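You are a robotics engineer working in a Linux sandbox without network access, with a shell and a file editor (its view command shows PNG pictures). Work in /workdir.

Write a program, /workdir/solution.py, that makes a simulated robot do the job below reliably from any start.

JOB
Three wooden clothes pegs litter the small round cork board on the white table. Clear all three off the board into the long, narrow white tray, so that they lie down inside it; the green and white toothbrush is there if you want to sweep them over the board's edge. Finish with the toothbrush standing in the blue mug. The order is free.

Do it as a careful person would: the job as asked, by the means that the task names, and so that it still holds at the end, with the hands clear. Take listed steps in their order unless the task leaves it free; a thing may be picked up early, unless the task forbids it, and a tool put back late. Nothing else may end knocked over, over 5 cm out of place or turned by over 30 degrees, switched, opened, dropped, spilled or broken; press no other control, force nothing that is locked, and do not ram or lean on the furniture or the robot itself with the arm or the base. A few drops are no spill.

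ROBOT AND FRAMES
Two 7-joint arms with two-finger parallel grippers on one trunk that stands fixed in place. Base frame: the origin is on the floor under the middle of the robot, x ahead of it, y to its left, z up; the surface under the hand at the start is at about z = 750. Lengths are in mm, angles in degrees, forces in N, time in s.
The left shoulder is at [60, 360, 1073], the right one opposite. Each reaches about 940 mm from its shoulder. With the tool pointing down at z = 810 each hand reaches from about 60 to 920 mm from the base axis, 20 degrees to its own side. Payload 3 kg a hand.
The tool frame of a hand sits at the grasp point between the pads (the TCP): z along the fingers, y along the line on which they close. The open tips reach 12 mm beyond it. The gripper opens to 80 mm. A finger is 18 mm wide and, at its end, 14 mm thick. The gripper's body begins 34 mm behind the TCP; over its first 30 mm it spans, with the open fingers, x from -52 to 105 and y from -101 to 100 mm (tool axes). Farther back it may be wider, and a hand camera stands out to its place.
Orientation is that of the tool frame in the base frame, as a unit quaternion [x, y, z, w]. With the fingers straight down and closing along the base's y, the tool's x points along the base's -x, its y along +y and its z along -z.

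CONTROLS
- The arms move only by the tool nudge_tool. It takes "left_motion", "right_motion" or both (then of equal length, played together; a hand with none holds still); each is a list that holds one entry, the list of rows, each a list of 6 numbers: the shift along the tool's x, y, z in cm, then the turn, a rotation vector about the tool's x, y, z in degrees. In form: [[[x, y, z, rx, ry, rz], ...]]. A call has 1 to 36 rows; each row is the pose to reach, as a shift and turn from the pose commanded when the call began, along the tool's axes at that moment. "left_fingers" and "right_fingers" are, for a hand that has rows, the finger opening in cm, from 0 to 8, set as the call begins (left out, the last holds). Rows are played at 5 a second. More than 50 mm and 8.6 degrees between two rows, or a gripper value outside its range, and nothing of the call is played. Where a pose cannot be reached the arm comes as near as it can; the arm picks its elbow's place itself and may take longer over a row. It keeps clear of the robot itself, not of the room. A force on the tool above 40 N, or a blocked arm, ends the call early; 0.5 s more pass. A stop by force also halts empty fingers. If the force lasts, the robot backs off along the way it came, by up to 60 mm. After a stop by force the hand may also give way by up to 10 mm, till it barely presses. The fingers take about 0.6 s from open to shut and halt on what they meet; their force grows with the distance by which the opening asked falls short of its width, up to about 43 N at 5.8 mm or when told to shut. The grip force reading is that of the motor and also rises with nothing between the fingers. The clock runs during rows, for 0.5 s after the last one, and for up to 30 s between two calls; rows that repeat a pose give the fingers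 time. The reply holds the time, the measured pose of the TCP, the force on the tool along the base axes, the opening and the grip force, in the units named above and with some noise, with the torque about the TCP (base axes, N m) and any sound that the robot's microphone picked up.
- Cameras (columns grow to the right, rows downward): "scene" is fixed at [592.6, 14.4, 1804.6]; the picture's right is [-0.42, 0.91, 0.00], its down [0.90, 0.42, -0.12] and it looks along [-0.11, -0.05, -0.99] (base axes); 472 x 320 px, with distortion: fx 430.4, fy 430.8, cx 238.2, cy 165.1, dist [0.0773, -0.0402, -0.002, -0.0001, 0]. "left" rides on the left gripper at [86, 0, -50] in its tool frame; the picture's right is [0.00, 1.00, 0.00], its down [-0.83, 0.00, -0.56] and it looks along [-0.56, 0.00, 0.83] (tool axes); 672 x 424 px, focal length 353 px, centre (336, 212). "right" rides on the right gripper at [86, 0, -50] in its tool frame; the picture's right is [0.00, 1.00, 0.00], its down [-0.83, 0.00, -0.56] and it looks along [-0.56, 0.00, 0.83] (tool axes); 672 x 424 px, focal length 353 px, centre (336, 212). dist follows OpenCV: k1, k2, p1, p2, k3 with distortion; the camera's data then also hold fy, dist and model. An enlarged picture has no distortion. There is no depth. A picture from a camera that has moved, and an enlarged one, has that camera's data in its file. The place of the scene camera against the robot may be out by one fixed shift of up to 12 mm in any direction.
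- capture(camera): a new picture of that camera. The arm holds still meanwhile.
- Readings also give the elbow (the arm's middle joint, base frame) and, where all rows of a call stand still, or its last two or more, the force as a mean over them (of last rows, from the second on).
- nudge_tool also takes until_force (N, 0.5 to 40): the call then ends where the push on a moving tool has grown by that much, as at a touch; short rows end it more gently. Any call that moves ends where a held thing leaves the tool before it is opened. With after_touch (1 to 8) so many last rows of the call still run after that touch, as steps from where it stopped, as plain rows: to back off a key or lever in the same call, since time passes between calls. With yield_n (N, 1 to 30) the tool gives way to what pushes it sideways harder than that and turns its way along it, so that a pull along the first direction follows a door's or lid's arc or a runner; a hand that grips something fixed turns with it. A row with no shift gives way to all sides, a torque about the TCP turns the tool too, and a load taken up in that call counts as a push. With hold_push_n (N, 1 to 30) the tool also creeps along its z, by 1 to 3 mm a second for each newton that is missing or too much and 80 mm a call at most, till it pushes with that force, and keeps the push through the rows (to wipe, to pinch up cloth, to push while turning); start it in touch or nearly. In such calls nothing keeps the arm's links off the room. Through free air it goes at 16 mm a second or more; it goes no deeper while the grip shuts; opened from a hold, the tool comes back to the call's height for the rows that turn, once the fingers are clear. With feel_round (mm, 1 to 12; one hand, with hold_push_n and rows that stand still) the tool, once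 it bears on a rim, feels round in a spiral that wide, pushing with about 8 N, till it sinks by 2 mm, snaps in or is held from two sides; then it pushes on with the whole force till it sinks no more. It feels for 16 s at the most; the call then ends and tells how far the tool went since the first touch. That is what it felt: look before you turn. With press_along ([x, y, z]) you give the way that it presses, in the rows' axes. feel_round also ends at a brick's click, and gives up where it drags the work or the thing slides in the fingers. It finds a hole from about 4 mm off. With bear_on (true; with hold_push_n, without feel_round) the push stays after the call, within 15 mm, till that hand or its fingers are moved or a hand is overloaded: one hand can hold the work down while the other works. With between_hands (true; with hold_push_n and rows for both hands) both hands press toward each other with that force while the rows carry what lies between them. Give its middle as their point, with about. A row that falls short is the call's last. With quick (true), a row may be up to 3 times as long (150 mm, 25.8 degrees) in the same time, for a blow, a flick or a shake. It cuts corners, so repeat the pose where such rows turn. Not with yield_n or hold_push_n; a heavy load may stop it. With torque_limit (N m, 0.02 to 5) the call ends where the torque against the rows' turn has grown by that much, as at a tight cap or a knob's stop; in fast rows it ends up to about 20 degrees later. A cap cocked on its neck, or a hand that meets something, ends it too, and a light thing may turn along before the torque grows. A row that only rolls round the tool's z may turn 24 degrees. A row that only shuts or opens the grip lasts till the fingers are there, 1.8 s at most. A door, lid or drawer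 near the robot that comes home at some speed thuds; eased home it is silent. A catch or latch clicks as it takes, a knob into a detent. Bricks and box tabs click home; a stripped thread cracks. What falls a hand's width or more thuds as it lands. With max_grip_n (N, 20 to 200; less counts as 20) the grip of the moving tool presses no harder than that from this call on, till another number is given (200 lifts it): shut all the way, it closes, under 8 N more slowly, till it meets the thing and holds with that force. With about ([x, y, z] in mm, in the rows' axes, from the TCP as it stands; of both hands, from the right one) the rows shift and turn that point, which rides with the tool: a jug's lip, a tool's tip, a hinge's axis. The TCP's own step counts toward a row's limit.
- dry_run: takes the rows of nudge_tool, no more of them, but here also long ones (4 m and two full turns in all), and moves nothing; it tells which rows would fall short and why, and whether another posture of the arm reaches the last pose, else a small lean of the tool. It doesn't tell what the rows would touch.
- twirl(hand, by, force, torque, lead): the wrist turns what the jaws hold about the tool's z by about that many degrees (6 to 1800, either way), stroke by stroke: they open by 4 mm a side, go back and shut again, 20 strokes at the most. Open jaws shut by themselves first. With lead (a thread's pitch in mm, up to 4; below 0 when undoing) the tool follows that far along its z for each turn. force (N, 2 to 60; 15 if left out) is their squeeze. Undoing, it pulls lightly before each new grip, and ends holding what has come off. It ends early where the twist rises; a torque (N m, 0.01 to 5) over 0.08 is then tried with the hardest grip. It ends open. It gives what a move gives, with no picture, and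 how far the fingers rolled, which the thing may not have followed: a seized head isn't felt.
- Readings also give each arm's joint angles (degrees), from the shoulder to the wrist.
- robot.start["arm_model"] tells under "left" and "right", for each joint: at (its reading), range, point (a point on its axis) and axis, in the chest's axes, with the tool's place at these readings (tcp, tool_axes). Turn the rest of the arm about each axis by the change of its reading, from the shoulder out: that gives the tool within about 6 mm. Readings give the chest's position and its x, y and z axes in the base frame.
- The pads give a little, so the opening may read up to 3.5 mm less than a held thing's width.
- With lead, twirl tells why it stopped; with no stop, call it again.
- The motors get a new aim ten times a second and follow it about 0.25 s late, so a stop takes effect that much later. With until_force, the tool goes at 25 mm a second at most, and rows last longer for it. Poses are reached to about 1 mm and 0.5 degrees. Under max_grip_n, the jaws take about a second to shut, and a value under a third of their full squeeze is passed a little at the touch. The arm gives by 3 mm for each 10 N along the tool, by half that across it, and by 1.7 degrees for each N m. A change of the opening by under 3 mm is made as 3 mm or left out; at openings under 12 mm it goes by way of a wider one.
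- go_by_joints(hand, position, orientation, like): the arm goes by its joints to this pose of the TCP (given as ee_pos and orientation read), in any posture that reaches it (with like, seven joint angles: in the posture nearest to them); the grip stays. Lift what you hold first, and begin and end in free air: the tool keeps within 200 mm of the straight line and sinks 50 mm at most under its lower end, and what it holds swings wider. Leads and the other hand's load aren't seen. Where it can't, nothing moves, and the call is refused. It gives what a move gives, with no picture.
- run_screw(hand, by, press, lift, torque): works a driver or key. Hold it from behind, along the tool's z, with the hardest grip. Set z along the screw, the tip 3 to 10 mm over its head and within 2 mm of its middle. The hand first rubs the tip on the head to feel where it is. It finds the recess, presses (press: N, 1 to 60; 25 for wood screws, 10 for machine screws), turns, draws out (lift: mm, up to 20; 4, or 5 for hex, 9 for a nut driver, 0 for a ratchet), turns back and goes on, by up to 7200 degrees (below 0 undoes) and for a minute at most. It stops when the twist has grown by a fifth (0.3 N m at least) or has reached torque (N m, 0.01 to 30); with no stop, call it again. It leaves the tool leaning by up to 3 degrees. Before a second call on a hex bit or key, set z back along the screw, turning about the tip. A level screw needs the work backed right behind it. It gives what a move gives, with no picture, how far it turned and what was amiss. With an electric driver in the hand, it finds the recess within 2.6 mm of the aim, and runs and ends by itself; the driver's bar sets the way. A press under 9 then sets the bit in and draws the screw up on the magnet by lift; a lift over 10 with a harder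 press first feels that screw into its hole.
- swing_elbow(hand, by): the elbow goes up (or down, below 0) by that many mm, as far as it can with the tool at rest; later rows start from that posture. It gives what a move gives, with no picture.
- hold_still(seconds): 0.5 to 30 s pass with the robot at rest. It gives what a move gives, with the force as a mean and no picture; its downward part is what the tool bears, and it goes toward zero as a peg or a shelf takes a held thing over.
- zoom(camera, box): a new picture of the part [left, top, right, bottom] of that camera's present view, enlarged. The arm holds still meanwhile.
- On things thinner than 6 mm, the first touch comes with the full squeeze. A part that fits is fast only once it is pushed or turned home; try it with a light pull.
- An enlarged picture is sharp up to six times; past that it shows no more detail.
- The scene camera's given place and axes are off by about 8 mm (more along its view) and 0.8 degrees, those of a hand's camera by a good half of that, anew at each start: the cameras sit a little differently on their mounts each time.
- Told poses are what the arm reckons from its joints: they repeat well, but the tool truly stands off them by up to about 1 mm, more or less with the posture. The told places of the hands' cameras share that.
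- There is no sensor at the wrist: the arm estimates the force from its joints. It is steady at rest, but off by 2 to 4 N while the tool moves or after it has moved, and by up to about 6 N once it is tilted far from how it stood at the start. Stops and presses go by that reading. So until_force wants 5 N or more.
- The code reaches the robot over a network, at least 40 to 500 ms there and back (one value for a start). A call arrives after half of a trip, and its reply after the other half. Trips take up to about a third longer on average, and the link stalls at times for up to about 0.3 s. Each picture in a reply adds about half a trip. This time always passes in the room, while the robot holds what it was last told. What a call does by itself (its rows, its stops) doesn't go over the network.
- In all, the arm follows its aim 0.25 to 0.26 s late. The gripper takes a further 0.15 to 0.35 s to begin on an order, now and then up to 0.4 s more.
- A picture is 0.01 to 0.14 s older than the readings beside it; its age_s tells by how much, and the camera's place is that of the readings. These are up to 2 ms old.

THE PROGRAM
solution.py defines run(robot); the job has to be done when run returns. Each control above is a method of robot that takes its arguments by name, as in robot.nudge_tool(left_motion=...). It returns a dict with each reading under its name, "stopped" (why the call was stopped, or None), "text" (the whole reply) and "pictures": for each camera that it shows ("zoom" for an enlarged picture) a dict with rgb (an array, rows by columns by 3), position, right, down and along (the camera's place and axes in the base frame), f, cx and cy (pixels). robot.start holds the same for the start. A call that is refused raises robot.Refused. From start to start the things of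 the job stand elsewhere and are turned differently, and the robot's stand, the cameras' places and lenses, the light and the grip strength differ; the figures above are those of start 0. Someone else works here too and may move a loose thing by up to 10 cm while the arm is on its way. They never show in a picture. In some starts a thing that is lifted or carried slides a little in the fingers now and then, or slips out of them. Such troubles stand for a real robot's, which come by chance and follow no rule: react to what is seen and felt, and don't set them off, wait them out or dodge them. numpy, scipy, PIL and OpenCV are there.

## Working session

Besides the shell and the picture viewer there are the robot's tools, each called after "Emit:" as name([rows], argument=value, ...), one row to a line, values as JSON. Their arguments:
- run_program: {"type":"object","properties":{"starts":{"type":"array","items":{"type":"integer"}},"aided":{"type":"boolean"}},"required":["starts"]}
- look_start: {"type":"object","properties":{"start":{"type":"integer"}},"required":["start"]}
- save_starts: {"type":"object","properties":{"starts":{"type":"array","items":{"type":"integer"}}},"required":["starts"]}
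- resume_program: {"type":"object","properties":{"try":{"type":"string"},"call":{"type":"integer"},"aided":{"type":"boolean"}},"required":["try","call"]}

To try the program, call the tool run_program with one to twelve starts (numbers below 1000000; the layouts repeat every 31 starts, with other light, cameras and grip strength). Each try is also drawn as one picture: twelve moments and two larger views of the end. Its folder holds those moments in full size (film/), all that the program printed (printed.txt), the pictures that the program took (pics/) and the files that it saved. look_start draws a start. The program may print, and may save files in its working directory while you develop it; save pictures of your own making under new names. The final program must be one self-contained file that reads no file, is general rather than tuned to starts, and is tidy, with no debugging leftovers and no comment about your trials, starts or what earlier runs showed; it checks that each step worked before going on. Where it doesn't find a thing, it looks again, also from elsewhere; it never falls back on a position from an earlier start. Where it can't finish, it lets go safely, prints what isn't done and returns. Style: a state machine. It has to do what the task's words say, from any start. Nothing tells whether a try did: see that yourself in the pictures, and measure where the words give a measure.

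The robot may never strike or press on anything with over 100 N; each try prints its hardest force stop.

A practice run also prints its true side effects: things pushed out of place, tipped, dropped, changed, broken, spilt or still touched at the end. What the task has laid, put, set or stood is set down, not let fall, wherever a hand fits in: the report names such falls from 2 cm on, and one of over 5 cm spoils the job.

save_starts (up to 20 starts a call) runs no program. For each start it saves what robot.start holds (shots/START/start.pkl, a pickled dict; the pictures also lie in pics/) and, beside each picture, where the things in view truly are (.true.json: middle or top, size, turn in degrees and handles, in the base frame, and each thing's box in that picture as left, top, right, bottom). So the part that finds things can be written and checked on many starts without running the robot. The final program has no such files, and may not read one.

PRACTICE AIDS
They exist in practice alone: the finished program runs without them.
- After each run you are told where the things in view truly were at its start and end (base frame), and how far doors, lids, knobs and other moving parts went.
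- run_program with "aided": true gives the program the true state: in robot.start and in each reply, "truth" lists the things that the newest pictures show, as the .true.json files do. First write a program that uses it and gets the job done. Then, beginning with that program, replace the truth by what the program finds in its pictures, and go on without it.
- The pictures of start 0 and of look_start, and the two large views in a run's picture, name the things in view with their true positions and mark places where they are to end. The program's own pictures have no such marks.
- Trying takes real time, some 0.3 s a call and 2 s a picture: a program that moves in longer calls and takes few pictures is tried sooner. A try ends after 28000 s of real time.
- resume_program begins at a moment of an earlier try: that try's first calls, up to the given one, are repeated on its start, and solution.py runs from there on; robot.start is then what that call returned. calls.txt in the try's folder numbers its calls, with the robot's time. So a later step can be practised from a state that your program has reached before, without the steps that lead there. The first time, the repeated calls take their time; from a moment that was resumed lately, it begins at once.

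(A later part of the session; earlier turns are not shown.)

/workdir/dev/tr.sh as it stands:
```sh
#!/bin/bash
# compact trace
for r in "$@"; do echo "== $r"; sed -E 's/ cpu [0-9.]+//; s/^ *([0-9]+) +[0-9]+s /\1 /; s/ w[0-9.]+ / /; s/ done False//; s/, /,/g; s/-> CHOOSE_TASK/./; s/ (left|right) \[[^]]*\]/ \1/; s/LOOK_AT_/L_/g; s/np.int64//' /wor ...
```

```bash
cd /workdir; ls runs | tail -5; cat dev/dragtest.py; N=200 dev/tr.sh 015_start21 | head -120
```

```text
014_start54
014_start55
014_start56
015_start21
015_start26

# development only: drag the brush to and fro with several stances
MOST_BRUSH_LOOKS=30
_cg=Job.choose_grasp
Job.look_at_pegs=lambda job:(setattr(job,'pegs_done',True),State.CHOOSE_TASK)[1]
ST=[(-35,90,40),(-55,60,40),(-15,-150,40),(-80,-30,22),(-35,90,-22),(-15,90,0),(-80,120,40),(-35,0,40)]
def choose_grasp(job):
    room=job.room; room.brush=None; b=job.brush
    if not ST: job.brush_done=True; return State.CHOOSE_TASK
    along,twist,pitch=ST.pop(0); solids=room.solids(brush=False)[1:]
    for arm in job.nearest_first(b.centre):
        job.use(arm)
        for tw in (twist,-twist,180-twist,180+twist):
            axes = turned(b.yaw + tw, pitch) @ DOWN
            press = arm.unwound(pose_of(b.points([along, 0, 4.5]) - axes @ [-np.clip(pitch / 3, -8, 8), 0, 12], axes))
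            for sh in sorted(ring(70),key=lambda s:s@heading(b.yaw+tw)*np.sign(pitch+.1)):
                m=Bar(b.centre+sh,b.yaw)
                if distance_to(solids,brush_balls(m)).min()<40 or m.centre[0]<room.table_front+70: continue
                drawn=press+np.r_[sh,0,0,0]; plan=BrushPlan(0.,press+UP*60,press,drawn,drawn+UP*45)
                if room.feasible(arm,pick_legs(plan)):
                    job.planner,job.plan,job.held=plan_drag,plan,held_brush(b,press); print('  ** DRAG',along,tw,pitch,'to',np.round(m.centre),round(b.yaw)); return State.DRAG_BRUSH
                break
    return State.CHOOSE_GRASP
Job.choose_grasp=choose_grasp
== 015_start21
20 L_PEGS . right tray [575,155,162] 
20 L_BRUSH -> CHOOSE_GRASP right brush [410,-174,754,111,0] <true [[0,1,4],[0,1,0]]>
  ** DRAG -35 90 40 to [ 477. -156.  754.] 111
26 CHOOSE_GRASP -> DRAG_BRUSH left plan_drag ([421,-207,773,-159,40,0],[-35,2,19],0,[68,18])
27 DRAG_BRUSH . left 
38 L_BRUSH . right brush [410,-175,754,111,0] <true [[1,0,4],[0,1,0]]>
46 L_BRUSH -> CHOOSE_GRASP right brush [410,-174,754,111,0] <true [[0,0,4],[0,1,0]]>
  ** DRAG -55 60 40 to [ 478. -192.  754.] 111
52 CHOOSE_GRASP -> DRAG_BRUSH right plan_drag ([428,-225,773,171,40,0],[-54,1,19],0,[68,-18])
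52 DRAG_BRUSH . right 
62 L_BRUSH . right brush [410,-174,754,111,0] <true [[0,0,4],[0,0,0]]>
68 L_BRUSH -> CHOOSE_GRASP right brush [410,-174,754,111,0] <true [[0,0,4],[0,1,0]]>
  ** DRAG -15 150 40 to [ 428. -107.  754.] 111
74 CHOOSE_GRASP -> DRAG_BRUSH right plan_drag ([415,-190,773,-99,40,0],[-16,1,19],0,[18,68])
74 DRAG_BRUSH . right 
84 L_BRUSH . right brush [410,-174,754,111,0] <true [[0,0,4],[1,1,0]]>
90 L_BRUSH -> CHOOSE_GRASP right brush [410,-174,754,111,0] <true [[0,0,3],[0,0,0]]>
96 CHOOSE_GRASP -> CHOOSE_GRASP left plan_drag ([415,-190,773,-99,40,0],[-17,1,19],0,[18,68])
  ** DRAG -35 90 -22 to [ 375. -234.  754.] 111
97 CHOOSE_GRASP -> DRAG_BRUSH left plan_drag ([420,-207,773,-159,-22,0],[-35,2,18],0,[-35,-61])
97 DRAG_BRUSH . left 
107 L_BRUSH . right brush [410,-175,754,111,0] <true [[-1,1,4],[-1,2,0]]>
115 L_BRUSH -> CHOOSE_GRASP right brush [410,-176,754,112,0] <true [[0,0,4],[0,1,0]]>
  ** DRAG -15 90 0 to [ 478. -158.  754.] 112
121 CHOOSE_GRASP -> DRAG_BRUSH left plan_drag ([416,-190,771,-158,0,0],[-15,0,16],0,[68,18])
122 DRAG_BRUSH . left 
132 L_BRUSH . right brush [411,-177,754,111,0] <true [[1,0,4],[1,1,0]]>
139 L_BRUSH -> CHOOSE_GRASP right brush [410,-176,754,111,0] <true [[0,0,4],[0,1,0]]>
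145 CHOOSE_GRASP -> CHOOSE_GRASP left plan_drag ([416,-190,771,-158,0,0],[-15,0,16],0,[68,18])
  ** DRAG -35 0 40 to [ 392. -244.  754.] 111
146 CHOOSE_GRASP -> DRAG_BRUSH right plan_drag ([422,-207,773,111,40,0],[-33,0,19],0,[-18,-68])
146 DRAG_BRUSH . right 
156 L_BRUSH . right brush [411,-177,754,111,0] <true [[-1,1,4],[-1,2,0]]>
162 L_BRUSH -> CHOOSE_GRASP right brush [410,-178,754,111,0] <true [[0,0,4],[0,1,0]]>
168 CHOOSE_GRASP . right plan_drag ([422,-207,773,111,40,0],[-32,0,19],0,[-18,-68])
```

```bash
cd /workdir; cat src/e_job.py
```

```text
# ---------------------------------------------------------------- the job

class State(Enum):
    SURVEY = auto()
    CHOOSE_TASK = auto()
    LOOK_AT_PEGS = auto()
    PICK_PEG = auto()
    PLACE_PEG = auto()
    LOOK_AT_BRUSH = auto()
    CHOOSE_GRASP = auto()
    PICK_BRUSH = auto()
    DRAG_BRUSH = auto()
    LAY_BRUSH = auto()
    LOOK_AT_MUG = auto()
    CARRY_BRUSH = auto()
    STAND_BRUSH = auto()
    CHECK_MUG = auto()
    FINISH = auto()


# Poses high over the left half of the table from which to survey it; the right arm mirrors them.
SURVEYS = (np.array([[420, 200, 1170, 0, 22, 0], [480, 140, 1170, 0, -8, 0], [480, 420, 1170, 0, -10, 0]], float),
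           np.array([[400, 360, 1150, 0, 34, 0], [600, 300, 1180, 0, 25, 0], [480, 40, 1150, 0, 30, 0]], float))
# Sets of offsets (ahead, to the left) from which to look at a thing.
STEREO = ([(-30, -50), (30, 50)], [(-30, 50), (30, -50)])
PAST_THE_BRUSH = ([(-20, 85)], [(-20, -85)])
# Places in the tray's frame at which to look for a peg that is missing.
AROUND_THE_TRAY = ([-30, 120], [-30, -120], [-190, 0], [160, 0])
MOST_SURVEYS, MOST_PEG_LOOKS, MOST_BRUSH_LOOKS, MOST_AIMS = 3, 18, 14, 5
THINNEST_HOLD, THICKEST_BRUSH = 1.5, 19.0


def lies_in(tray, peg):
    ends = peg.points([[-33, 0, 0], [33, 0, 0]])
    return tray.depth(ends).min() > 3 and ends[:, 2].max() < TRAY_RIM - 2


def gap_between(a, b, own_point):
    """How far apart the same point is on two sightings of one thing."""
    return np.linalg.norm(a.points(own_point) - b.points(own_point))


class Job:
    """The state machine: each state is the method of its name and returns the next state."""

    def __init__(self, robot):
        self.robot = robot
        self.arms = [Arm(robot, side) for side in ('left', 'right')]
        self.room = Room(self.arms)
        self.overview = [View(robot.start['pictures'][arm.side], arm.camera, arm.width) for arm in self.arms]
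        self.arm = self.arms[1]
        self.visits, self.fumbles = Counter(), Counter()
        self.plan = self.planner = self.brush = self.held = None
        self.aims = self.brush_misses = 0
        self.pegs_done = self.brush_done = False

    def run(self):
        state = State.SURVEY
        while state is not None:
            self.visits[state] += 1
            try:
                state = getattr(self, state.name.lower())()
            except self.robot.Refused as refusal:
                print('The robot refused a call:', refusal)
                state = None if state is State.FINISH else State.FINISH

    # ---- moving and looking

    def travel(self, leg, step=40.0):
        """Take the working arm by a clear way to the leg's goal; tells whether it arrived."""
        found = self.room.route(self.arm, leg)
        if found is None:
            return False
        holding = leg.load is not None
        stopped = self.arm.move(*found[0], opening=None if holding else leg.opening, step=step)
        return not stopped and self.arm.near(leg.goal, 8.0)

    def rest(self):
        """Take the working arm out of the way; if it does not get there, first raise its hand and elbow."""
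        arm = self.arm
        for _ in range(3):
            if arm.near(arm.rest) or self.travel(Leg(arm.rest, WIDE_OPEN)):
                break
            arm.feel(arm.pose + UP * 40, step=10.0)
            arm.read(self.robot.swing_elbow(hand=arm.side, by=100))

    def use(self, arm):
        if arm is not self.arm:
            self.rest()
            self.arm = arm

    def nearest_first(self, point):
        return sorted(self.arms, key=lambda arm: np.linalg.norm((point - arm.shoulder)[:2]))

    def look_at(self, target, distance, yaws=(), pitches=(25, 5), spreads=STEREO, load=None):
        """Views of target from above, one from each offset of the first spread that the arm can make."""
        arm = self.arm
        straight_on = bearing(target - arm.shoulder)
        yaws = sorted((wrap(yaw, arm.easy_yaw(target)) for yaw in yaws), key=lambda yaw: abs(yaw - straight_on))
        opening, options = WIDE_OPEN if load is None else arm.width, []
        for farther, yaw, pitch, spread in product((0, 70, 160), [*yaws, straight_on, 0.0], pitches, spreads):
            pose = view_pose(target, distance + farther, yaw, pitch)
            legs = [Leg(pose + np.r_[ahead * heading(yaw) + left * heading(yaw + 90), 0, 0, 0], opening, False, load)
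                    for ahead, left in spread]
            options.append(sorted(legs, key=lambda leg: np.linalg.norm((leg.goal - arm.pose)[:3])))
        for legs in sorted(options, key=lambda legs: not all(self.room.in_sight(target, leg.goal) for leg in legs)):
            if (all(self.room.clearance(arm, leg.goal, leg) > ROOM_TO_TRAVEL for leg in legs)
                    and self.room.feasible(arm, legs)):
                return [arm.look() for leg in legs if self.travel(leg, 40.0 if load is None else 25.0)]
        return []

    def look_by(self, arms, target, distance, yaws=()):
        """A stereo pair of target by the first of these arms that can take one; or no views."""
        for arm in (*arms, arms[0]):
            self.use(arm)
            views = self.look_at(target, distance, yaws)
            if len(views) == 2:
                return views
        return []

    def working_arm_first(self):
        return sorted(self.arms, key=lambda arm: arm is not self.arm)

    def sweep(self, number):
        """Views of the whole table by both arms, from one set of poses and the other in turn."""
        views = []
        for arm in self.arms:
            self.use(arm)
            mirror = [1, np.sign(arm.shoulder[1]), 1, 1, 1, 1]
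            views += [arm.look() for pose in SURVEYS[number % 2] if self.travel(Leg(pose * mirror, WIDE_OPEN))]
        return views

    def notice_mug(self, views):
        """Take note if these views show the mug at another place."""
        known, seen = self.room.mug, find_mug(views, self.room.mug) if views else None
        if seen is not None and (known is None or np.linalg.norm(seen.centre - known.centre) > 12):
            self.room.mug = seen

    def notice_brush(self, views):
        """The brush as these views show it, or None; takes note of whether it stands in the mug."""
        self.notice_mug(views)
        found = find_brush(views, self.room)
        self.brush_done = stands_in_mug(views, self.room, found)
        return found

    def brush_waits(self):
        """Whether the brush is still to be done, and there is hope for it."""
        found = self.brush is not None and self.room.mug is not None
        return found and not self.brush_done and self.visits[State.LOOK_AT_BRUSH] < MOST_BRUSH_LOOKS

    def holds(self):
        return self.arm.gripping and self.arm.width > THINNEST_HOLD

    def let_go(self, opening):
        """Ease off, open the fingers and rise clear."""
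        self.arm.move(self.arm.pose + UP * 0.5)
        self.arm.grip(opening)
        self.arm.feel(self.arm.pose + UP * 45, step=10.0)

    def set_down(self):
        """Lower what the hand holds until it rests on something."""
        self.arm.feel(self.arm.pose - UP * (self.arm.pose[2] - TABLE), step=2.0)

    def reach_brush(self):
        """Look at the brush once more from close by and lower the fingers to it; tells whether they got there."""
        arm, plan = self.arm, self.plan
        seen = refit_brush(arm.look(), self.room, self.brush) if self.travel(Leg(plan.hover, plan.opening)) else None
        if seen is None:
            return False
        grasp = plan.grasp + self.brush.shift_to(seen, plan.grasp)
        arm.move(grasp + UP * 25)
        arm.lower(grasp, 4)
        return arm.near(grasp, 5.0)

    def brush_lost(self):
        """The brush has left the fingers: it is somewhere below, and may have hit the pegs."""
        brush = brush_in_room(self.held, self.arm.pose)
        self.brush = Bar([*brush.centre[:2], BRUSH_AXIS], brush.yaw)
        self.pegs_done = False
        self.let_go(BRUSH_RELEASE)
        return State.CHECK_MUG

    # ---- the states: getting to know the table

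    def survey(self):
        """Find the things of the job and what stands around them."""
        room = self.room
        self.overview += self.sweep(self.visits[State.SURVEY] - 1)
        views = self.overview
        if not views:
            return State.FINISH
        others = [find(views) for find in (find_sprayer, find_jug, find_dispenser)]
        room.table_front, wall = table_bounds(views)
        room.sprayers = others[0] or []
        room.bystanders = [wall, *(solid for solids in others if solids for solid in solids)]
        room.board, room.mug = find_board(views), find_mug(views, room.mug)
        room.tray = None if room.board is None else find_tray(views, room.board, room.tray, 0.2)
        if not self.brush_done:
            room.brush = self.brush = find_brush(views, room)
        missing = any(thing is None for thing in (room.tray, room.mug, self.brush, *others))
        if missing and self.visits[State.SURVEY] < MOST_SURVEYS:
            return State.SURVEY
        self.overview = []
        return State.CHOOSE_TASK

    def choose_task(self):
        """The pegs come first, as long as there is hope for them."""
        room = self.room
        room.brush = self.brush
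        if not self.pegs_done and room.tray is not None and self.visits[State.LOOK_AT_PEGS] < MOST_PEG_LOOKS:
            return State.LOOK_AT_PEGS
        return State.LOOK_AT_BRUSH if self.brush_waits() else State.FINISH

    # ---- the states: the pegs

    def look_at_pegs(self):
        """See where the pegs are, and plan the next one that does not yet lie in the tray.

        A brush that lies over the tray is taken away first."""
        room = self.room
        across = (room.tray.yaw + 90, room.tray.yaw - 90)
        middle = np.r_[(2 * room.tray.centre + room.board)[:2] / 3, TRAY_RIM]
        views = self.look_by(self.nearest_first(room.board), middle, 230, across)
        board = find_board(views) if views else None
        tray = None if board is None else find_tray(views, board, room.tray, 0.3)
        if tray is None:
            return State.SURVEY
        room.board, room.tray = board, tray
        self.notice_mug(views)
        room.pegs = find_pegs(views, room)
        if self.brush_waits() and tray.depth(brush_balls(self.brush)[:, :3]).max() > 0:
            return State.LOOK_AT_BRUSH
        for place in AROUND_THE_TRAY:
            if len(room.pegs) < PEG_COUNT and all(lies_in(tray, peg) for peg in room.pegs):
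                views = self.look_at(tray.points([*place, TRAY_RIM]), 230, across)
                room.pegs += [peg for peg in find_pegs(views, room) if peg.covered(views, room.pegs) < 0.35]
        astray = sorted((peg for peg in room.pegs if not lies_in(tray, peg)), key=lambda peg: -tray.own(peg.centre)[1])
        self.pegs_done = len(room.pegs) >= PEG_COUNT and not astray
        for piled, arm in product((False, True), self.working_arm_first()) if astray else ():
            self.use(arm)
            self.plan = plan_peg(room, arm, astray, self.fumbles, piled)
            if self.plan is not None:
                return State.PICK_PEG
        return State.CHOOSE_TASK

    def pick_peg(self):
        """Look at the peg once more from close by, take it and check the width held."""
        arm, plan, hold = self.arm, self.plan, self.plan.hold
        seen = refit_peg(arm.look(), plan.peg) if self.travel(Leg(plan.hover, hold.opening)) else None
        if seen is not None:
            shift = plan.peg.shift_to(seen, plan.grasp)
            arm.move(plan.entry + shift + UP * 20)
            arm.feel(plan.entry + shift)
            if hold.slide and arm.near(plan.entry + shift, 3.0):
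                arm.feel(plan.grasp + shift)
            if arm.near(plan.grasp + shift, 3.0):
                arm.grip(0.0)
                if abs(arm.width - hold.width) < 4:
                    self.room.pegs.remove(plan.peg)
                    self.fumbles.clear()
                    return State.PLACE_PEG
            self.let_go(hold.opening)
        self.fumbles[hold.kind] += 1
        return State.CHOOSE_TASK

    def place_peg(self):
        """Carry the peg low over the tray and lay it on the floor, a little aside if something is in the way."""
        arm, plan, hold = self.arm, self.plan, self.plan.hold
        arm.move(np.r_[arm.pose[:2], plan.lifted[2], arm.pose[3:]], step=10.0)
        if self.holds() and self.travel(Leg(plan.over, hold.width, False, np.zeros((0, 4))), step=20.0):
            for aside in (0, -3, 3, -6):
                down = plan.down + np.r_[aside * self.room.tray.axes[:, 1], 0, 0, 0]
                if aside:
                    arm.move(arm.pose + UP * 4, np.r_[down[:2], arm.pose[2] + 4, down[3:]])
                arm.lower(down, 3 if plan.fall < 2 else 0)
                if not self.holds() or arm.pose[2] < down[2] + 7:
                    break
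        elif self.holds():
            self.set_down()
        self.let_go(min(arm.width + RELEASE_GAP, WIDE_OPEN))
        return State.CHOOSE_TASK

    # ---- the states: the toothbrush

    def look_at_brush(self):
        """See from close by where the brush lies; search the whole table if it is not there."""
        room = self.room
        yaws = ((), (70,), (-70,))[self.brush_misses % 3]
        views = self.look_by(self.nearest_first(room.mug.centre), self.brush.points([-15, 0, 0]), 270, yaws)
        found = self.notice_brush(views)
        as_expected = found is not None and gap_between(found, self.brush, [BAND_MIDDLE, 0, 0]) < 50
        if found is None and not self.brush_done:
            self.brush_misses += 1
            found = find_brush(self.sweep(self.brush_misses), room)
        self.brush = found or self.brush
        return State.CHOOSE_GRASP if as_expected and not self.brush_done else State.CHOOSE_TASK

    def choose_grasp(self):
        """Choose the arm that takes the brush to the mug, or else one that first lays or drags it into the open."""
        room = self.room
        room.brush = None
        choices = [(plan_brush, arm) for arm in self.nearest_first(room.mug.centre)]
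        choices += product((plan_shift, plan_drag), self.nearest_first(self.brush.centre))
        for planner, arm in sorted(choices, key=lambda choice: self.fumbles[choice] // 2):
            self.use(arm)
            found = planner(room, arm, self.brush)
            if found is not None:
                self.planner, (self.plan, self.held) = planner, found
                return State.DRAG_BRUSH if planner is plan_drag else State.PICK_BRUSH
        return State.CHOOSE_TASK

    def pick_brush(self):
        """Take the brush and check that it comes up."""
        arm, plan = self.arm, self.plan
        if self.reach_brush():
            arm.move(arm.pose + UP * 1.0)
            arm.grip(0.0)
            if self.holds() and arm.width < THICKEST_BRUSH:
                stopped = arm.move(arm.pose + plan.drawn - plan.grasp, arm.pose + plan.lifted - plan.grasp, step=10.0)
                if self.holds() and not stopped:
                    self.aims = 0
                    return State.LOOK_AT_MUG if self.planner is plan_brush else State.LAY_BRUSH
        self.let_go(plan.opening)
        self.fumbles[self.planner, arm] += 1
        return State.CHOOSE_TASK

    def drag_brush(self):
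        """Press on the brush with the fingertips and drag it to where the hand has room."""
        arm, plan = self.arm, self.plan
        if self.reach_brush():
            arm.move(arm.pose + plan.drawn - plan.grasp, step=8.0)
            self.brush = brush_in_room(self.held, arm.pose)
        self.let_go(plan.opening)
        self.fumbles[self.planner, arm] += 1
        return State.CHOOSE_TASK

    def lay_brush(self):
        """Lay the brush down in the open, where it is easy to take."""
        arm = self.arm
        if self.planner is plan_shift:
            self.fumbles.clear()
        else:
            self.fumbles[self.planner, arm] += 2
        down = plan_lay(self.room, arm, self.held, [*open_spots(self.room, self.brush), self.brush])
        if down is not None and self.travel(Leg(down + UP * 30, arm.width, False, brush_balls(self.held)), step=25.0):
            arm.lower(down, 4)
        elif self.holds():
            self.set_down()
        if not self.holds():
            return self.brush_lost()
        self.brush = brush_in_room(self.held, arm.pose)
        self.let_go(40.0)
        return State.CHOOSE_TASK

    def look_at_mug(self):
        """Look past the held brush for the mug's present place."""
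        room, arm = self.room, self.arm
        yaws = [plan.down[3] for plan in [plan_stand(room, arm, self.held)] if plan is not None]
        for distance, spreads in ((230, PAST_THE_BRUSH), (330, PAST_THE_BRUSH[::-1])):
            views = self.look_at(room.mug.centre + [0, 0, MUG_RIM], distance, yaws, (0, -15, 20), spreads,
                                 brush_balls(self.held))
            if not self.holds():
                return self.brush_lost()
            mug = find_mug(views, room.mug) if views else None
            if mug is not None:
                room.mug, self.held = mug, refit_held(views[0], arm.pose, self.held) or self.held
                return State.CARRY_BRUSH
        return State.LAY_BRUSH

    def carry_brush(self):
        """Bring the brush upright over the mug, and see that it has not slid in the fingers."""
        arm = self.arm
        self.aims += 1
        self.plan = plan_stand(self.room, arm, self.held) if self.aims <= MOST_AIMS else None
        if self.plan is None:
            return State.LAY_BRUSH
        arrived = self.travel(stand_legs(self.plan, self.held)[0], step=25.0)
        seen = refit_held(arm.look(), arm.pose, self.held)
        if not self.holds():
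            return self.brush_lost()
        if seen is None:
            return State.LAY_BRUSH
        slid, self.held = gap_between(seen, self.held, [-BRUSH_HALF_LENGTH, 0, 0]), seen
        return State.STAND_BRUSH if arrived and slid < 8 else State.CARRY_BRUSH

    def stand_brush(self):
        """Lower the brush into the mug and let go once its handle is on the mug's floor.

        A mug that is not seen around the handle is looked for from above twice more."""
        arm, plan = self.arm, self.plan
        arm.lower(plan.down, 8)
        mug_in_place = self.aims > 2 or shows_mug(arm.look(), self.room.mug)
        if not self.holds():
            return self.brush_lost()
        if not (mug_in_place and arm.near(plan.down, 16.0)):
            arm.feel(plan.above)
            return State.LOOK_AT_MUG
        arm.move(arm.pose + UP * 1.0)
        self.brush = brush_in_room(self.held, arm.pose)
        arm.grip(BRUSH_RELEASE)
        arm.feel(plan.back, step=10.0)
        return State.CHECK_MUG

    def check_mug(self):
        """See whether the mug stands with the brush in it."""
        room = self.room
        room.brush = self.brush
        views = self.look_by(self.working_arm_first(), room.mug.centre + [0, 0, MUG_RIM], 270)
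        self.brush = self.notice_brush(views) or self.brush
        return State.CHOOSE_TASK

    def finish(self):
        """Set down whatever is still held, take the hands clear and tell what is not done."""
        if not self.pegs_done:
            print('Not done: the three pegs were not all seen lying in the tray.')
        if not self.brush_done:
            print('Not done: the toothbrush was not seen standing in the mug.')
        if self.holds():
            self.set_down()
            self.let_go(min(self.arm.width + 2 * RELEASE_GAP, WIDE_OPEN))
        self.rest()
        return None


def run(robot):
    Job(robot).run()
```

```bash
cd /workdir; ls runs/015_start21; sed -n 1,80p runs/015_start21/calls.txt | cut -c1-260
```

```text
calls.txt
film
film.png
log.pkl
pics
printed.txt
solution.py
trace.txt
1 2.4 s nudge_tool
2 4.3 s nudge_tool
3 5.7 s hold_still
4 6.1 s capture
5 8.2 s nudge_tool
6 9.7 s hold_still
7 10.1 s capture
8 12.8 s nudge_tool
9 14.2 s hold_still
10 14.7 s capture
11 16.4 s nudge_tool
12 18.1 s nudge_tool
13 19.7 s hold_still
14 20.1 s capture
15 22.2 s nudge_tool
16 23.6 s hold_still
17 24.1 s capture
18 26.9 s nudge_tool
19 28.2 s hold_still
20 28.6 s capture
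21 35.4 s nudge_tool
22 36.8 s hold_still
23 37.3 s capture
24 39.8 s nudge_tool
25 41.2 s hold_still
26 41.6 s capture
27 45.3 s nudge_tool
28 52.0 s nudge_tool
29 53.2 s nudge_tool
30 54.6 s hold_still
31 55.1 s capture
32 56.5 s nudge_tool
33 58.3 s nudge_tool
34 60.9 s nudge_tool
35 63.6 s nudge_tool
36 64.7 s nudge_tool
37 66.2 s nudge_tool
38 68.9 s nudge_tool
39 75.5 s nudge_tool
40 76.6 s nudge_tool
41 80.8 s nudge_tool
42 82.2 s hold_still
43 82.7 s capture
44 85.2 s nudge_tool
45 86.7 s hold_still
46 87.1 s capture
47 90.1 s nudge_tool
48 91.5 s hold_still
49 91.9 s capture
50 94.4 s nudge_tool
51 95.8 s hold_still
52 96.2 s capture
53 102.3 s nudge_tool
54 103.7 s hold_still
55 104.1 s capture
56 105.5 s nudge_tool
57 107.3 s nudge_tool
58 109.6 s nudge_tool
59 112.3 s nudge_tool
60 113.4 s nudge_tool
61 114.9 s nudge_tool
62 117.6 s nudge_tool
63 123.4 s nudge_tool
64 124.8 s hold_still
65 125.2 s capture
66 127.0 s nudge_tool
67 128.4 s hold_still
68 128.8 s capture
69 130.9 s nudge_tool
70 132.3 s hold_still
71 132.7 s capture
72 135.2 s nudge_tool
73 136.6 s hold_still
74 137.0 s capture
75 146.2 s nudge_tool
76 147.6 s hold_still
77 148.0 s capture
78 149.7 s nudge_tool
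79 151.4 s nudge_tool
80 154.0 s nudge_tool
```

```bash
cd /workdir; cat src/a_core.py; cat dev/logger.py
```

```text
"""Clear the clothes pegs off the cork board into the tray and stand the toothbrush in the mug.

Lengths are in mm and angles in degrees, in the base frame. A pose is [x, y, z, yaw, pitch, roll]
of a tool: with all angles zero the fingers point down and the hand's camera is on the robot's
side; a positive pitch raises the camera's side.
"""
from collections import Counter, namedtuple
from copy import copy
from enum import Enum, auto
from itertools import product

import cv2
import numpy as np
from scipy import ndimage
from scipy.optimize import minimize
from scipy.spatial.transform import Rotation

# Sizes of the things, and the heights at which they rest.
TABLE = 750.0
TRAY_FLOOR, TRAY_RIM, TRAY_HALF_LENGTH, TRAY_HALF_WIDTH = 753.0, 773.0, 111.0, 35.0
BOARD_TOP, BOARD_RADIUS = 779.0, 50.0
PEG_COUNT, PEG_SIZE = 3, np.array([72.0, 12.4, 10.0])
MUG_FLOOR, MUG_RIM, MUG_RADIUS, MUG_HANDLE_REACH = 758.0, 845.0, 39.0, 77.0
BRUSH_HALF_LENGTH, BRUSH_AXIS = 95.0, 754.5

# The hand, in its tool frame.
DOWN = np.diag([-1.0, 1.0, -1.0])
CAMERA_AT = np.array([86.4, 0.0, -50.0])
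CAMERA_AXES = np.array([[0, 1, 0], [-0.8268, 0, -0.5625], [-0.5625, 0, 0.8268]]).T
CAMERA_DOWN_PITCH = 34.0
WIDE_OPEN = 80.0
UP = np.array([0.0, 0.0, 1.0, 0.0, 0.0, 0.0])

ROOM_TO_TRAVEL, ROOM_TO_WORK = 15.0, 3.0
TOUCH_FORCE = 7.0


# ---------------------------------------------------------------- geometry

def wrap(angle, middle=0.0):
    """The same angle within half a turn of middle."""
    return (angle - middle + 180.0) % 360.0 - 180.0 + middle


def heading(yaw):
    """Level unit vector(s) at that yaw."""
    a = np.radians(yaw)
    return np.stack([np.cos(a), np.sin(a), np.zeros_like(a)], -1)


def bearing(vector):
    return np.degrees(np.arctan2(vector[..., 1], vector[..., 0]))


def turned(yaw, pitch=0.0, roll=0.0):
    """Rotation matrix (or matrices) from yaw, pitch and roll."""
    angles = np.stack(np.broadcast_arrays(yaw, pitch, roll), -1)
    return Rotation.from_euler('ZYX', angles, degrees=True).as_matrix()


def tool_axes(pose):
    return turned(pose[..., 3], pose[..., 4], pose[..., 5]) @ DOWN


def pose_of(position, axes):
    return np.r_[position, Rotation.from_matrix(axes @ DOWN).as_euler('ZYX', degrees=True)]


def placed(points, pose):
    """Points of the tool frame in the base frame, for one pose or many."""
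    return points @ np.swapaxes(tool_axes(pose), -1, -2) + pose[..., None, :3]


def grid(*values):
    """All combinations of these values, one in each row."""
    return np.stack(np.meshgrid(*values, indexing='ij'), -1).reshape(-1, len(values)).astype(float)


def balls(radius, xs, ys, zs):
    return grid(xs, ys, zs, [radius])


def steps(way, step=40.0, turn=7.0):
    """Closely spaced poses along a list of poses, with a short rest at each corner."""
    poses = []
    for a, b in zip(way[:-1], way[1:]):
        count = max(np.linalg.norm((b - a)[:3]) / step, np.abs((b - a)[3:]).sum() / turn, 1.0)
        poses.extend(np.linspace(a, b, int(np.ceil(count)) + 1))
    return np.array(poses[1:])


HAND_BALLS = np.concatenate([
    balls(8, [-14, 14], np.linspace(-94, 94, 13), [-42, -70, -102]),
    balls(9, [-43], [-10, 10], [-52, -75]),
    balls(11, [81, 97], [-9, 9], [-52, -72]),
    balls(14, [38, 60], [0], [-84]),
    balls(46, [0], [0], [-140, -180, -225]),
    balls(32, [-45, 45], [-45, 45], [-125])])


def finger_points(opening):
    """Points on the tips and edges of both fingers."""
    tip = grid(np.linspace(-8.8, 8.8, 6), np.linspace(0, 14, 5), [12])
    flanks = [(x, y, z) for x in (-8.8, 0, 8.8)
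              for z, thickness in ((5, 14), (-2, 14), (-7, 14), (-11, 19), (-17, 21), (-25, 26))
              for y in (0, thickness)]
    finger = np.r_[tip, flanks] + [0, opening / 2, 0]
    return np.r_[finger, finger * [1, -1, 1]]


class Bar:
    """A long thing: its middle, the yaw of its x axis and how far that axis rises."""

    def __init__(self, centre, yaw, rise=0.0):
        self.centre, self.yaw, self.rise = np.array(centre, float), float(yaw), float(rise)
        self.axes = turned(self.yaw, -self.rise)

    def points(self, own):
        """Points of its own frame in the base frame."""
        return np.asarray(own, float) @ self.axes.T + self.centre

    def own(self, points):
        return (points - self.centre) @ self.axes

    def shift_to(self, other, pose):
        """How a pose has to change to keep its place on this thing if the thing is really at other."""
        return np.r_[other.points(self.own(pose[:3])) - pose[:3], other.yaw - self.yaw, 0, 0]


class Tray(Bar):
    """The tray. In its frame the straight wall is on the +y side and the bowed one on the -y side."""

    def __init__(self, x, y, yaw):
        super().__init__([x, y, 0.0], yaw)

    @staticmethod
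    def bow(x):
        return 0.00195 * x ** 2 - TRAY_HALF_WIDTH

    def depth(self, points):
        """How far points lie inside the line of the rim."""
        x, y, _ = np.moveaxis(self.own(points), -1, 0)
        return np.minimum.reduce([TRAY_HALF_LENGTH - np.abs(x), TRAY_HALF_WIDTH - y, y - self.bow(x)])

    def height(self, points):
        depth = self.depth(points)
        return np.where(depth < -2, TABLE, np.interp(depth, [1.5, 5.0], [TRAY_RIM, TRAY_FLOOR]))


Mug = namedtuple('Mug', 'centre handle_yaw')
# An upright box with rounded corners; a low one is something that the fingers work in and around.
Solid = namedtuple('Solid', 'x y yaw half_x half_y radius bottom top low', defaults=(False,))
TRUNK = Solid(0, 0, 0, 110, 360, 20, 0, 1100)


def distance_to(solids, spheres):
    """The gap between each sphere (x, y, z, radius) and the nearest solid."""
    nearest = np.full(spheres.shape[:-1], np.inf)
    for s in solids:
        cos, sin, _ = heading(s.yaw)
        dx, dy = spheres[..., 0] - s.x, spheres[..., 1] - s.y
        a, b = np.abs(dx * cos + dy * sin) - s.half_x, np.abs(dy * cos - dx * sin) - s.half_y
        side = np.hypot(np.maximum(a, 0), np.maximum(b, 0)) + np.minimum(np.maximum(a, b), 0) - s.radius
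        over = np.maximum(s.bottom - spheres[..., 2], spheres[..., 2] - s.top)
        gap = np.hypot(np.maximum(side, 0), np.maximum(over, 0)) + np.minimum(np.maximum(side, over), 0)
        nearest = np.minimum(nearest, gap)
    return nearest - spheres[..., 3]


# ---------------------------------------------------------------- the arms

class Arm:
    """One arm: its kinematics, its latest readings, its moves and its camera."""

    def __init__(self, robot, side):
        self.robot, self.side = robot, side
        model = robot.start['arm_model'][side]
        chest, chest_axes = np.array(robot.start['chest position']), np.array(robot.start['chest axes'])
        self.zero, self.limits = np.radians(model['at']), np.radians(model['range'])
        self.axes = np.array(model['axis']) @ chest_axes
        self.axes /= np.linalg.norm(self.axes, axis=1, keepdims=True)
        self.pivots = np.array(model['point']) @ chest_axes + chest
        self.tcp = np.array(model['tcp']) @ chest_axes + chest
        self.tool = Rotation.from_matrix((np.array(model['tool_axes']) @ chest_axes).T).as_matrix()
        self.shoulder = self.pivots[0]
        self.free_roll = np.sign(self.axes[6, 2]) * np.mean(model['range'][6])
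        self.rest = np.array([480.0, np.sign(self.shoulder[1]) * 340.0, 1180.0, 0.0, 0.0, 0.0])
        self.pose, self.gripping = np.zeros(6), False
        self.read(robot.start)
        self.first_pose = self.pose
        self.camera = Camera(robot.start['pictures'][side], self.width)

    def read(self, reply):
        axes = Rotation.from_quat(reply[self.side + '_orientation']).as_matrix()
        pose = pose_of(reply[self.side + '_ee_pos'], axes)
        pose[3] = wrap(pose[3], self.pose[3])
        self.pose = pose
        self.joints = np.radians(reply[self.side + '_joint angles'])
        self.width = reply[self.side + '_width']

    def easy_yaw(self, position):
        """The yaw that leaves the wrist the most roll either way at that place."""
        return bearing(position[..., :3] - self.shoulder) + self.free_roll

    def unwound(self, pose):
        """The same pose with its yaw counted so that the wrist can roll there."""
        return np.r_[pose[:3], wrap(pose[3], self.easy_yaw(pose)), pose[4:]]

    def chain(self, joints):
        """The tool's position and axes, and each joint's axis and pivot."""
        turns = Rotation.from_rotvec(self.axes * (joints - self.zero)[:, None]).as_matrix()
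        turn, shift, axes, pivots = np.eye(3), np.zeros(3), [], []
        for axis, pivot, own_turn in zip(self.axes, self.pivots, turns):
            axes.append(turn @ axis)
            pivots.append(turn @ pivot + shift)
            turn = turn @ own_turn
            shift = pivots[-1] - turn @ pivot
        return turn @ self.tcp + shift, turn @ self.tool, np.array(axes), np.array(pivots)

    def solve(self, joints, poses):
        """Yield the joint angles at each pose, with whether the pose is reached in comfort."""
        low, high = self.limits[:, 0] + np.radians(7), self.limits[:, 1] - np.radians(7)
        low[3], low[5] = np.radians(25), np.radians(10)  # the elbow and the wrist stay bent
        low, high = np.minimum(low, joints - 0.02), np.maximum(high, joints + 0.02)
        for pose, wanted in zip(poses, tool_axes(poses)):
            for _ in range(2):
                tcp, tool, axes, pivots = self.chain(joints)
                jacobian = np.r_[np.cross(axes, tcp - pivots).T / 300, axes.T]
                error = np.r_[(pose[:3] - tcp) / 300, Rotation.from_matrix(wanted @ tool.T).as_rotvec()]
                change = jacobian.T @ np.linalg.solve(jacobian @ jacobian.T + 1e-4 * np.eye(6), error)
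                joints = joints + change
            yield joints, np.abs(change).max() < 0.05 and (joints > low).all() and (joints < high).all()

    def follow(self, joints, poses):
        """The joint angles along these poses, or None if one of them is not reached in comfort."""
        track = []
        for joints, reached in self.solve(joints, poses):
            if not reached:
                return None
            track.append(joints)
        return track

    def reaches(self, pose):
        return list(self.solve(self.zero, steps([self.first_pose, pose], 50.0, 10.0)))[-1][1]

    def link_balls(self, joints):
        """Spheres that enclose the arm from the shoulder to the wrist."""
        _, _, axes, pivots = self.chain(joints)
        elbow, wrist = pivots[3], pivots[4]
        middles = np.r_[np.linspace(pivots[0], pivots[2], 4), np.linspace(elbow, wrist, 7),
                        elbow + np.outer([-65, 65], axes[3]), wrist + np.outer([-45, 45], axes[5])]
        return np.c_[middles, np.repeat([70.0, 65.0, 45.0], [11, 2, 2])]

    def solids(self):
        """The arm as it stands, as obstacles for the other one."""
        hand = np.r_[balls(65, [0], [-70, 0, 70], [-45]), balls(70, [0], [0], [-140, -220]),
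                     balls(50, [88], [0], [-60])]
        hand[:, :3] = placed(hand[:, :3], self.pose)
        return [Solid(x, y, 0, 0, 0, r, z - r, z + r)
                for x, y, z, r in np.r_[hand, self.link_balls(self.joints)]]

    def move(self, *way, opening=None, step=40.0, **options):
        """Move through these poses; returns why the move was stopped early, or None."""
        if opening is not None:
            options[self.side + '_fingers'], self.gripping = float(opening) / 10, opening == 0
        poses = steps([self.pose, *way], step)
        while len(poses):
            axes = tool_axes(self.pose)
            turns = Rotation.from_matrix(axes.T @ tool_axes(poses[:36])).as_rotvec(degrees=True)
            count = int(np.argmax(np.r_[np.linalg.norm(turns, axis=1) > 160, True]))
            rows = np.c_[(poses[:count, :3] - self.pose[:3]) @ axes / 10, turns[:count]]
            reply = self.robot.nudge_tool(**{self.side + '_motion': [rows.tolist()]}, **options)
            self.read(reply)
            if reply['stopped']:
                return reply['stopped']
            poses = poses[count:]
        return None

    def feel(self, *way, step=5.0):
        """Move slowly through these poses until something is touched."""
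        self.move(*way, step=step, until_force=TOUCH_FORCE)

    def lower(self, goal, beyond):
        """Sink to goal and that far beyond it, the last part very slowly, until something is touched."""
        self.feel(goal + UP * 6)
        if self.near(goal + UP * 6, 2.5):
            self.feel(goal - UP * beyond, step=1.0)

    def grip(self, opening):
        """Set the fingers and wait for them; if they are stopped, go on a little higher."""
        if self.move(self.pose, self.pose, opening=opening):
            self.move(self.pose + UP, self.pose + UP, opening=opening)

    def near(self, pose, slack=4.0):
        miss = pose - self.pose
        return np.linalg.norm(miss[:3]) < slack and np.abs(miss[3:]).max() < slack

    def look(self):
        self.read(self.robot.hold_still(seconds=0.5))
        return View(self.robot.capture(camera=self.side)['pictures'][self.side], self.camera, self.width)


# A move to goal with the fingers that far open and the spheres of load in hand. A leg of work
# goes straight and lets the fingers near the low things; any other may take a way round.
Leg = namedtuple('Leg', 'goal opening work load', defaults=(False, None))


class Room:
    """What is known of the things around the robot, and the ways that keep clear of them."""

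    def __init__(self, arms):
        self.arms = arms
        self.tray = self.board = self.mug = self.brush = self.table_front = None
        self.pegs, self.bystanders, self.sprayers = [], [], []

    def without(self, peg):
        room = copy(self)
        room.pegs = [other for other in self.pegs if other is not peg]
        return room

    def level_under(self, point):
        """The height of the board, the tray's floor or the table under a point."""
        if np.linalg.norm((point - self.board)[:2]) < BOARD_RADIUS:
            return self.board[2]
        return TRAY_FLOOR if self.tray.depth(point) > 0 else TABLE

    def solids(self, arm=None, brush=True):
        """Everything that this arm must keep clear of."""
        solids = [Solid(600, 0, 0, 2000, 2000, 0, 0, TABLE, True), TRUNK, *self.bystanders]
        for other in self.arms:
            if arm is not None and other is not arm:
                solids += other.solids()
        if self.tray is not None:
            solids.append(Solid(*self.tray.centre[:2], self.tray.yaw, 105, 29, 8, 0, TRAY_RIM, True))
        if self.board is not None:
            solids.append(Solid(*self.board[:2], 0, 0, 0, BOARD_RADIUS, 0, self.board[2], True))
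        for peg in self.pegs:
            top = peg.centre[2] + 6 + 36 * abs(peg.axes[2, 0])
            solids.append(Solid(*peg.centre[:2], peg.yaw, 36, 6, 0, 0, top, True))
        if brush and self.brush is not None:
            for x, y, z in self.brush.points(grid(np.linspace(-85, 85, 8), [0], [3])):
                solids.append(Solid(x, y, 0, 0, 0, 12, 0, z + 9, True))
        if self.mug is not None:
            centre, yaw = self.mug
            solids.append(Solid(*centre[:2], 0, 0, 0, MUG_RADIUS, 0, MUG_RIM))
            solids.append(Solid(*(centre + 50 * heading(yaw))[:2], yaw, 17, 3, 11, 0, MUG_RIM - 10))
        return solids

    def in_sight(self, target, pose):
        """Whether nothing tall stands between target and the camera of a hand at this pose."""
        ray = np.linspace(placed(CAMERA_AT[None], pose)[0], target, 30)[:-1]
        return distance_to([s for s in self.solids() if not s.low], np.c_[ray, np.zeros(len(ray))]).min() > 0

    def clearance(self, arm, poses, leg):
        """The least gap between the hand (with its load) and anything else, at each pose."""
        solids = self.solids(arm)
        slim = finger_points(leg.opening)[::3]
        slim = np.c_[slim, np.zeros(len(slim))]
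        if leg.load is not None:
            slim = np.r_[slim, leg.load]
        gaps = []
        for spheres, obstacles in ((HAND_BALLS, solids),
                                   (slim, [s for s in solids if not (leg.work and s.low)])):
            points = placed(spheres[:, :3], poses)
            radii = np.broadcast_to(spheres[:, 3:], (*points.shape[:-1], 1))
            gaps.append(distance_to(obstacles, np.concatenate([points, radii], -1)).min(-1))
        return np.minimum(*gaps)

    @staticmethod
    def ways(start, leg):
        """Ways from start to the leg's goal, the shortest first."""
        goal = leg.goal
        yield [goal]
        if leg.work:
            return
        bottom, top = sorted((start[2], goal[2]))
        higher = [z for z in (900, 960, 1020, 1080, 1150, 1230) if z > top + 20]
        lower = [z for z in (1080, 1000, 920, bottom) if bottom <= z < top - 20]
        for height in (top, *higher, *lower):
            out, back = start + UP * (height - start[2]), goal + UP * (height - goal[2])
            yield [out, back, goal]
            yield [back, goal]
            yield [np.r_[out[:4], 0, 0], back, goal]
            yield [out, np.r_[back[:3], out[3:]], back, goal]
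            yield [out, np.r_[out[:3], back[3:]], back, goal]
            for x, y in ((480, (out[1] + back[1]) / 2), (420, 0)):
                nearer = np.r_[x, y, height]
                yield [(start + out) / 2, np.r_[nearer, out[3:]], np.r_[nearer, back[3:]], back, goal]
                yield [out, np.r_[nearer, (out[3] + back[3]) / 2, 5, 0], back, goal]

    def route(self, arm, leg, start=None, joints=None):
        """A clear way for this leg and the joint angles at its end, or None."""
        if start is None:
            start, joints = arm.pose, arm.joints
        at_start, at_goal = self.clearance(arm, np.array([start, leg.goal]), leg)
        if at_goal < ROOM_TO_WORK:
            return None
        wanted = min(ROOM_TO_WORK if leg.work else ROOM_TO_TRAVEL, at_start - 1, at_goal - 1)
        best, best_gap = None, min(ROOM_TO_WORK, at_start - 1) - 1e-6
        for way in self.ways(start, leg):
            poses = steps([start, *way], 25.0)
            gap = self.clearance(arm, poses, leg).min()
            track = arm.follow(joints, poses) if gap > best_gap else None
            if track is None:
                continue
            links = np.array([arm.link_balls(q)[4:] for q in track])
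            gap = min(gap, distance_to(self.solids(arm), links).min())
            if gap > best_gap:
                best, best_gap = (way, track[-1]), gap
            if gap >= wanted:
                break
        return best

    def feasible(self, arm, legs):
        """Whether the arm can make these legs one after the other."""
        if any(self.clearance(arm, leg.goal, leg) < ROOM_TO_WORK or not arm.reaches(leg.goal) for leg in legs[::-1]):
            return False
        pose, joints = arm.pose, arm.joints
        for leg in legs:
            found = self.route(arm, leg, pose, joints)
            if found is None:
                return False
            pose, joints = leg.goal, found[1]
        return True


class Relief:
    """A map of heights about a place, a little widened: how low fingers and pegs can go."""
    REACH = 320

    def __init__(self, room, middle):
        self.corner = np.round(middle[:2]) - self.REACH
        x, y = np.mgrid[:2 * self.REACH, :2 * self.REACH] + self.corner[:, None, None]
        points = np.stack([x, y, np.zeros_like(x)], -1)
        fixed = np.full(x.shape, TABLE)
        if room.tray is not None:
            fixed = room.tray.height(points)
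            fixed[np.hypot(x - room.board[0], y - room.board[1]) < BOARD_RADIUS] = room.board[2]
        self.fixed = ndimage.grey_dilation(fixed, footprint=np.hypot(*np.mgrid[-2:3, -2:3]) <= 2)
        self.all = self.fixed.copy()
        for peg in room.pegs:
            top = peg.points(grid(np.arange(-37, 37.1, 0.5), np.arange(-7, 7.1, 0.5), [5]))
            np.maximum.at(self.all, self.cells(top), top[:, 2])

    def cells(self, points):
        cells = np.clip(np.rint(points[..., :2] - self.corner).astype(int), 0, 2 * self.REACH - 1)
        return cells[..., 0], cells[..., 1]

    def lift(self, points, pegs=True):
        """How far each set of points must rise to be clear (below zero: how far it could sink)."""
        return ((self.all if pegs else self.fixed)[self.cells(points)] - points[..., 2]).max(-1)

import pickle, sys, time, traceback
LOG=[]; TRUTH={}
import builtins
OUT=open('trace.txt','w')
def print(*a):
    builtins.print(*a,file=OUT,flush=True)
    if str(a[0]).startswith(('Not done','Traceback','The robot')): builtins.print(*a)
class Logged:
    def __init__(s,r):
        s.r=r; s.start=r.start; s.Refused=r.Refused; s.last=r.start; s.n=0; s.keep(r.start,'start')
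    def keep(s,rep,tag):
        T=rep.get('truth') or []
        for n in set(t['name'] for t in T): TRUTH[n]=[t for t in T if t['name']==n]
        for cam,p in rep['pictures'].items():
            if cam=='scene': continue
            q=dict(p); q['rgb']=cv2.imencode('.png',p['rgb'])[1]
            LOG.append(dict(tag=tag,cam=cam,pic=q,n=s.n,state={k:v for k,v in s.last.items() if k not in('pictures','truth','text')},truth=T))
    def __getattr__(s,name):
        def f(**k):
            rep=getattr(s.r,name)(**k); s.n+=1
            if 'left_ee_pos' in rep:
                s.last=rep; h='left' if any(x.startswith('left') for x in k) else 'right'
                st=rep['stopped']
                if st and 'as much as was asked' not in st: print('  !! call',s.n,STATE[0],st[:150],rep[h+'_ee_pos'],rep[h+'_contact_force'],rep[h+'_width'])
                snd=[l for l in rep['text'].split('\n') if 'sound' in l or 'heard' in l or 'thud' in l]
                if snd: print('  !! call',s.n,snd)
            if rep.get('pictures'): s.keep(rep,STATE[0])
            return rep
        return f
STATE=['']
FIRST={}
def TNOTE(job,st):
    o=''
    if st.name in('LOOK_AT_PEGS','LOOK_AT_BRUSH','CHECK_MUG'):
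        for n in('coaster','drip tray','mug','spray bottle'):
            if n in TRUTH:
                c=np.array(TRUTH[n][0]['centre']); d=np.linalg.norm(c-FIRST.get(n,c)); FIRST[n]=c
                if d>3: o+=f' <{n} moved {d:.0f} z{c[2]:.0f}>'
    if st.name in('LOOK_AT_BRUSH','CHECK_MUG') and 'old toothbrush' in TRUTH:
        t=TRUTH['old toothbrush'][0]; o+=f" <true {np.round(job.brush.own(np.array([t['centre'],t['handles'][0]]))+[[0,0,0],[38,0,0]]).astype(int).tolist()}>"
    return o
def NOTE(job,st):
    r=job.room; I=lambda x: np.round(x).astype(int).tolist()
    if st.name=='SURVEY': return f'by {[I(s[:2]) for s in r.bystanders]} front {r.table_front} mug {r.mug and I([*r.mug.centre[:2],r.mug.handle_yaw])} tray {r.tray and I([*r.tray.centre[:2],r.tray.yaw])} brush {job.brush and I([*job.brush.centre,job.brush.yaw,job.brush.rise])}'
    if st.name=='LOOK_AT_PEGS': return f'tray {I([*r.tray.centre[:2],r.tray.yaw])} '+' '.join(f'{p.side}{I([*r.tray.own(p.centre),wrap(p.yaw-r.tray.yaw),p.rise])}' for p in r.pegs)+(f' {job.plan.hold.kind} fall {job.plan.fall:.0f}' if isinstance(job.plan,PegPlan) and not job.pegs_done else '')
    if st.name in('LOOK_AT_BRUSH','CHECK_MUG','LAY_BRUSH'): return f'brush {I([*job.brush.centre,job.brush.yaw,job.brush.rise])} done {job.brush_done}'
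    if st.name=='CHOOSE_GRASP' and job.planner: return f'{job.planner.__name__} {(I(job.plan.grasp),I(job.brush.own(job.plan.grasp[:3])),round(job.plan.opening),I((job.plan.drawn-job.plan.grasp)[:2])) if hasattr(job.plan,"drawn") else ""}'
    if st.name in('LOOK_AT_MUG','CARRY_BRUSH'): return f'mug {I([*r.mug.centre[:2],r.mug.handle_yaw])} held {I([*job.held.centre,job.held.rise])}'
    return ''
def run(robot):
    r=Logged(robot); job=Job(r)
    for st in State:
        def wrapf(st,fn):
            def g():
                STATE[0]=st.name; t=time.process_time(); n=r.n; t0=r.last['time']; out=fn(); a=job.arm
                if st.name!='CHOOSE_TASK': print(f'{n:3d} {t0:5.0f}s {st.name} -> {out and out.name} {a and a.side} {a and np.round(a.pose).astype(int).tolist()} w{a and a.width} cpu {time.process_time()-t:.1f}',NOTE(job,st)+TNOTE(job,st))
                return out
            return g
        setattr(job,st.name.lower(),wrapf(st,getattr(job,st.name.lower())))
    try: job.run()
    except Exception: print(traceback.format_exc())
    pickle.dump(LOG,open('log.pkl','wb'))
```

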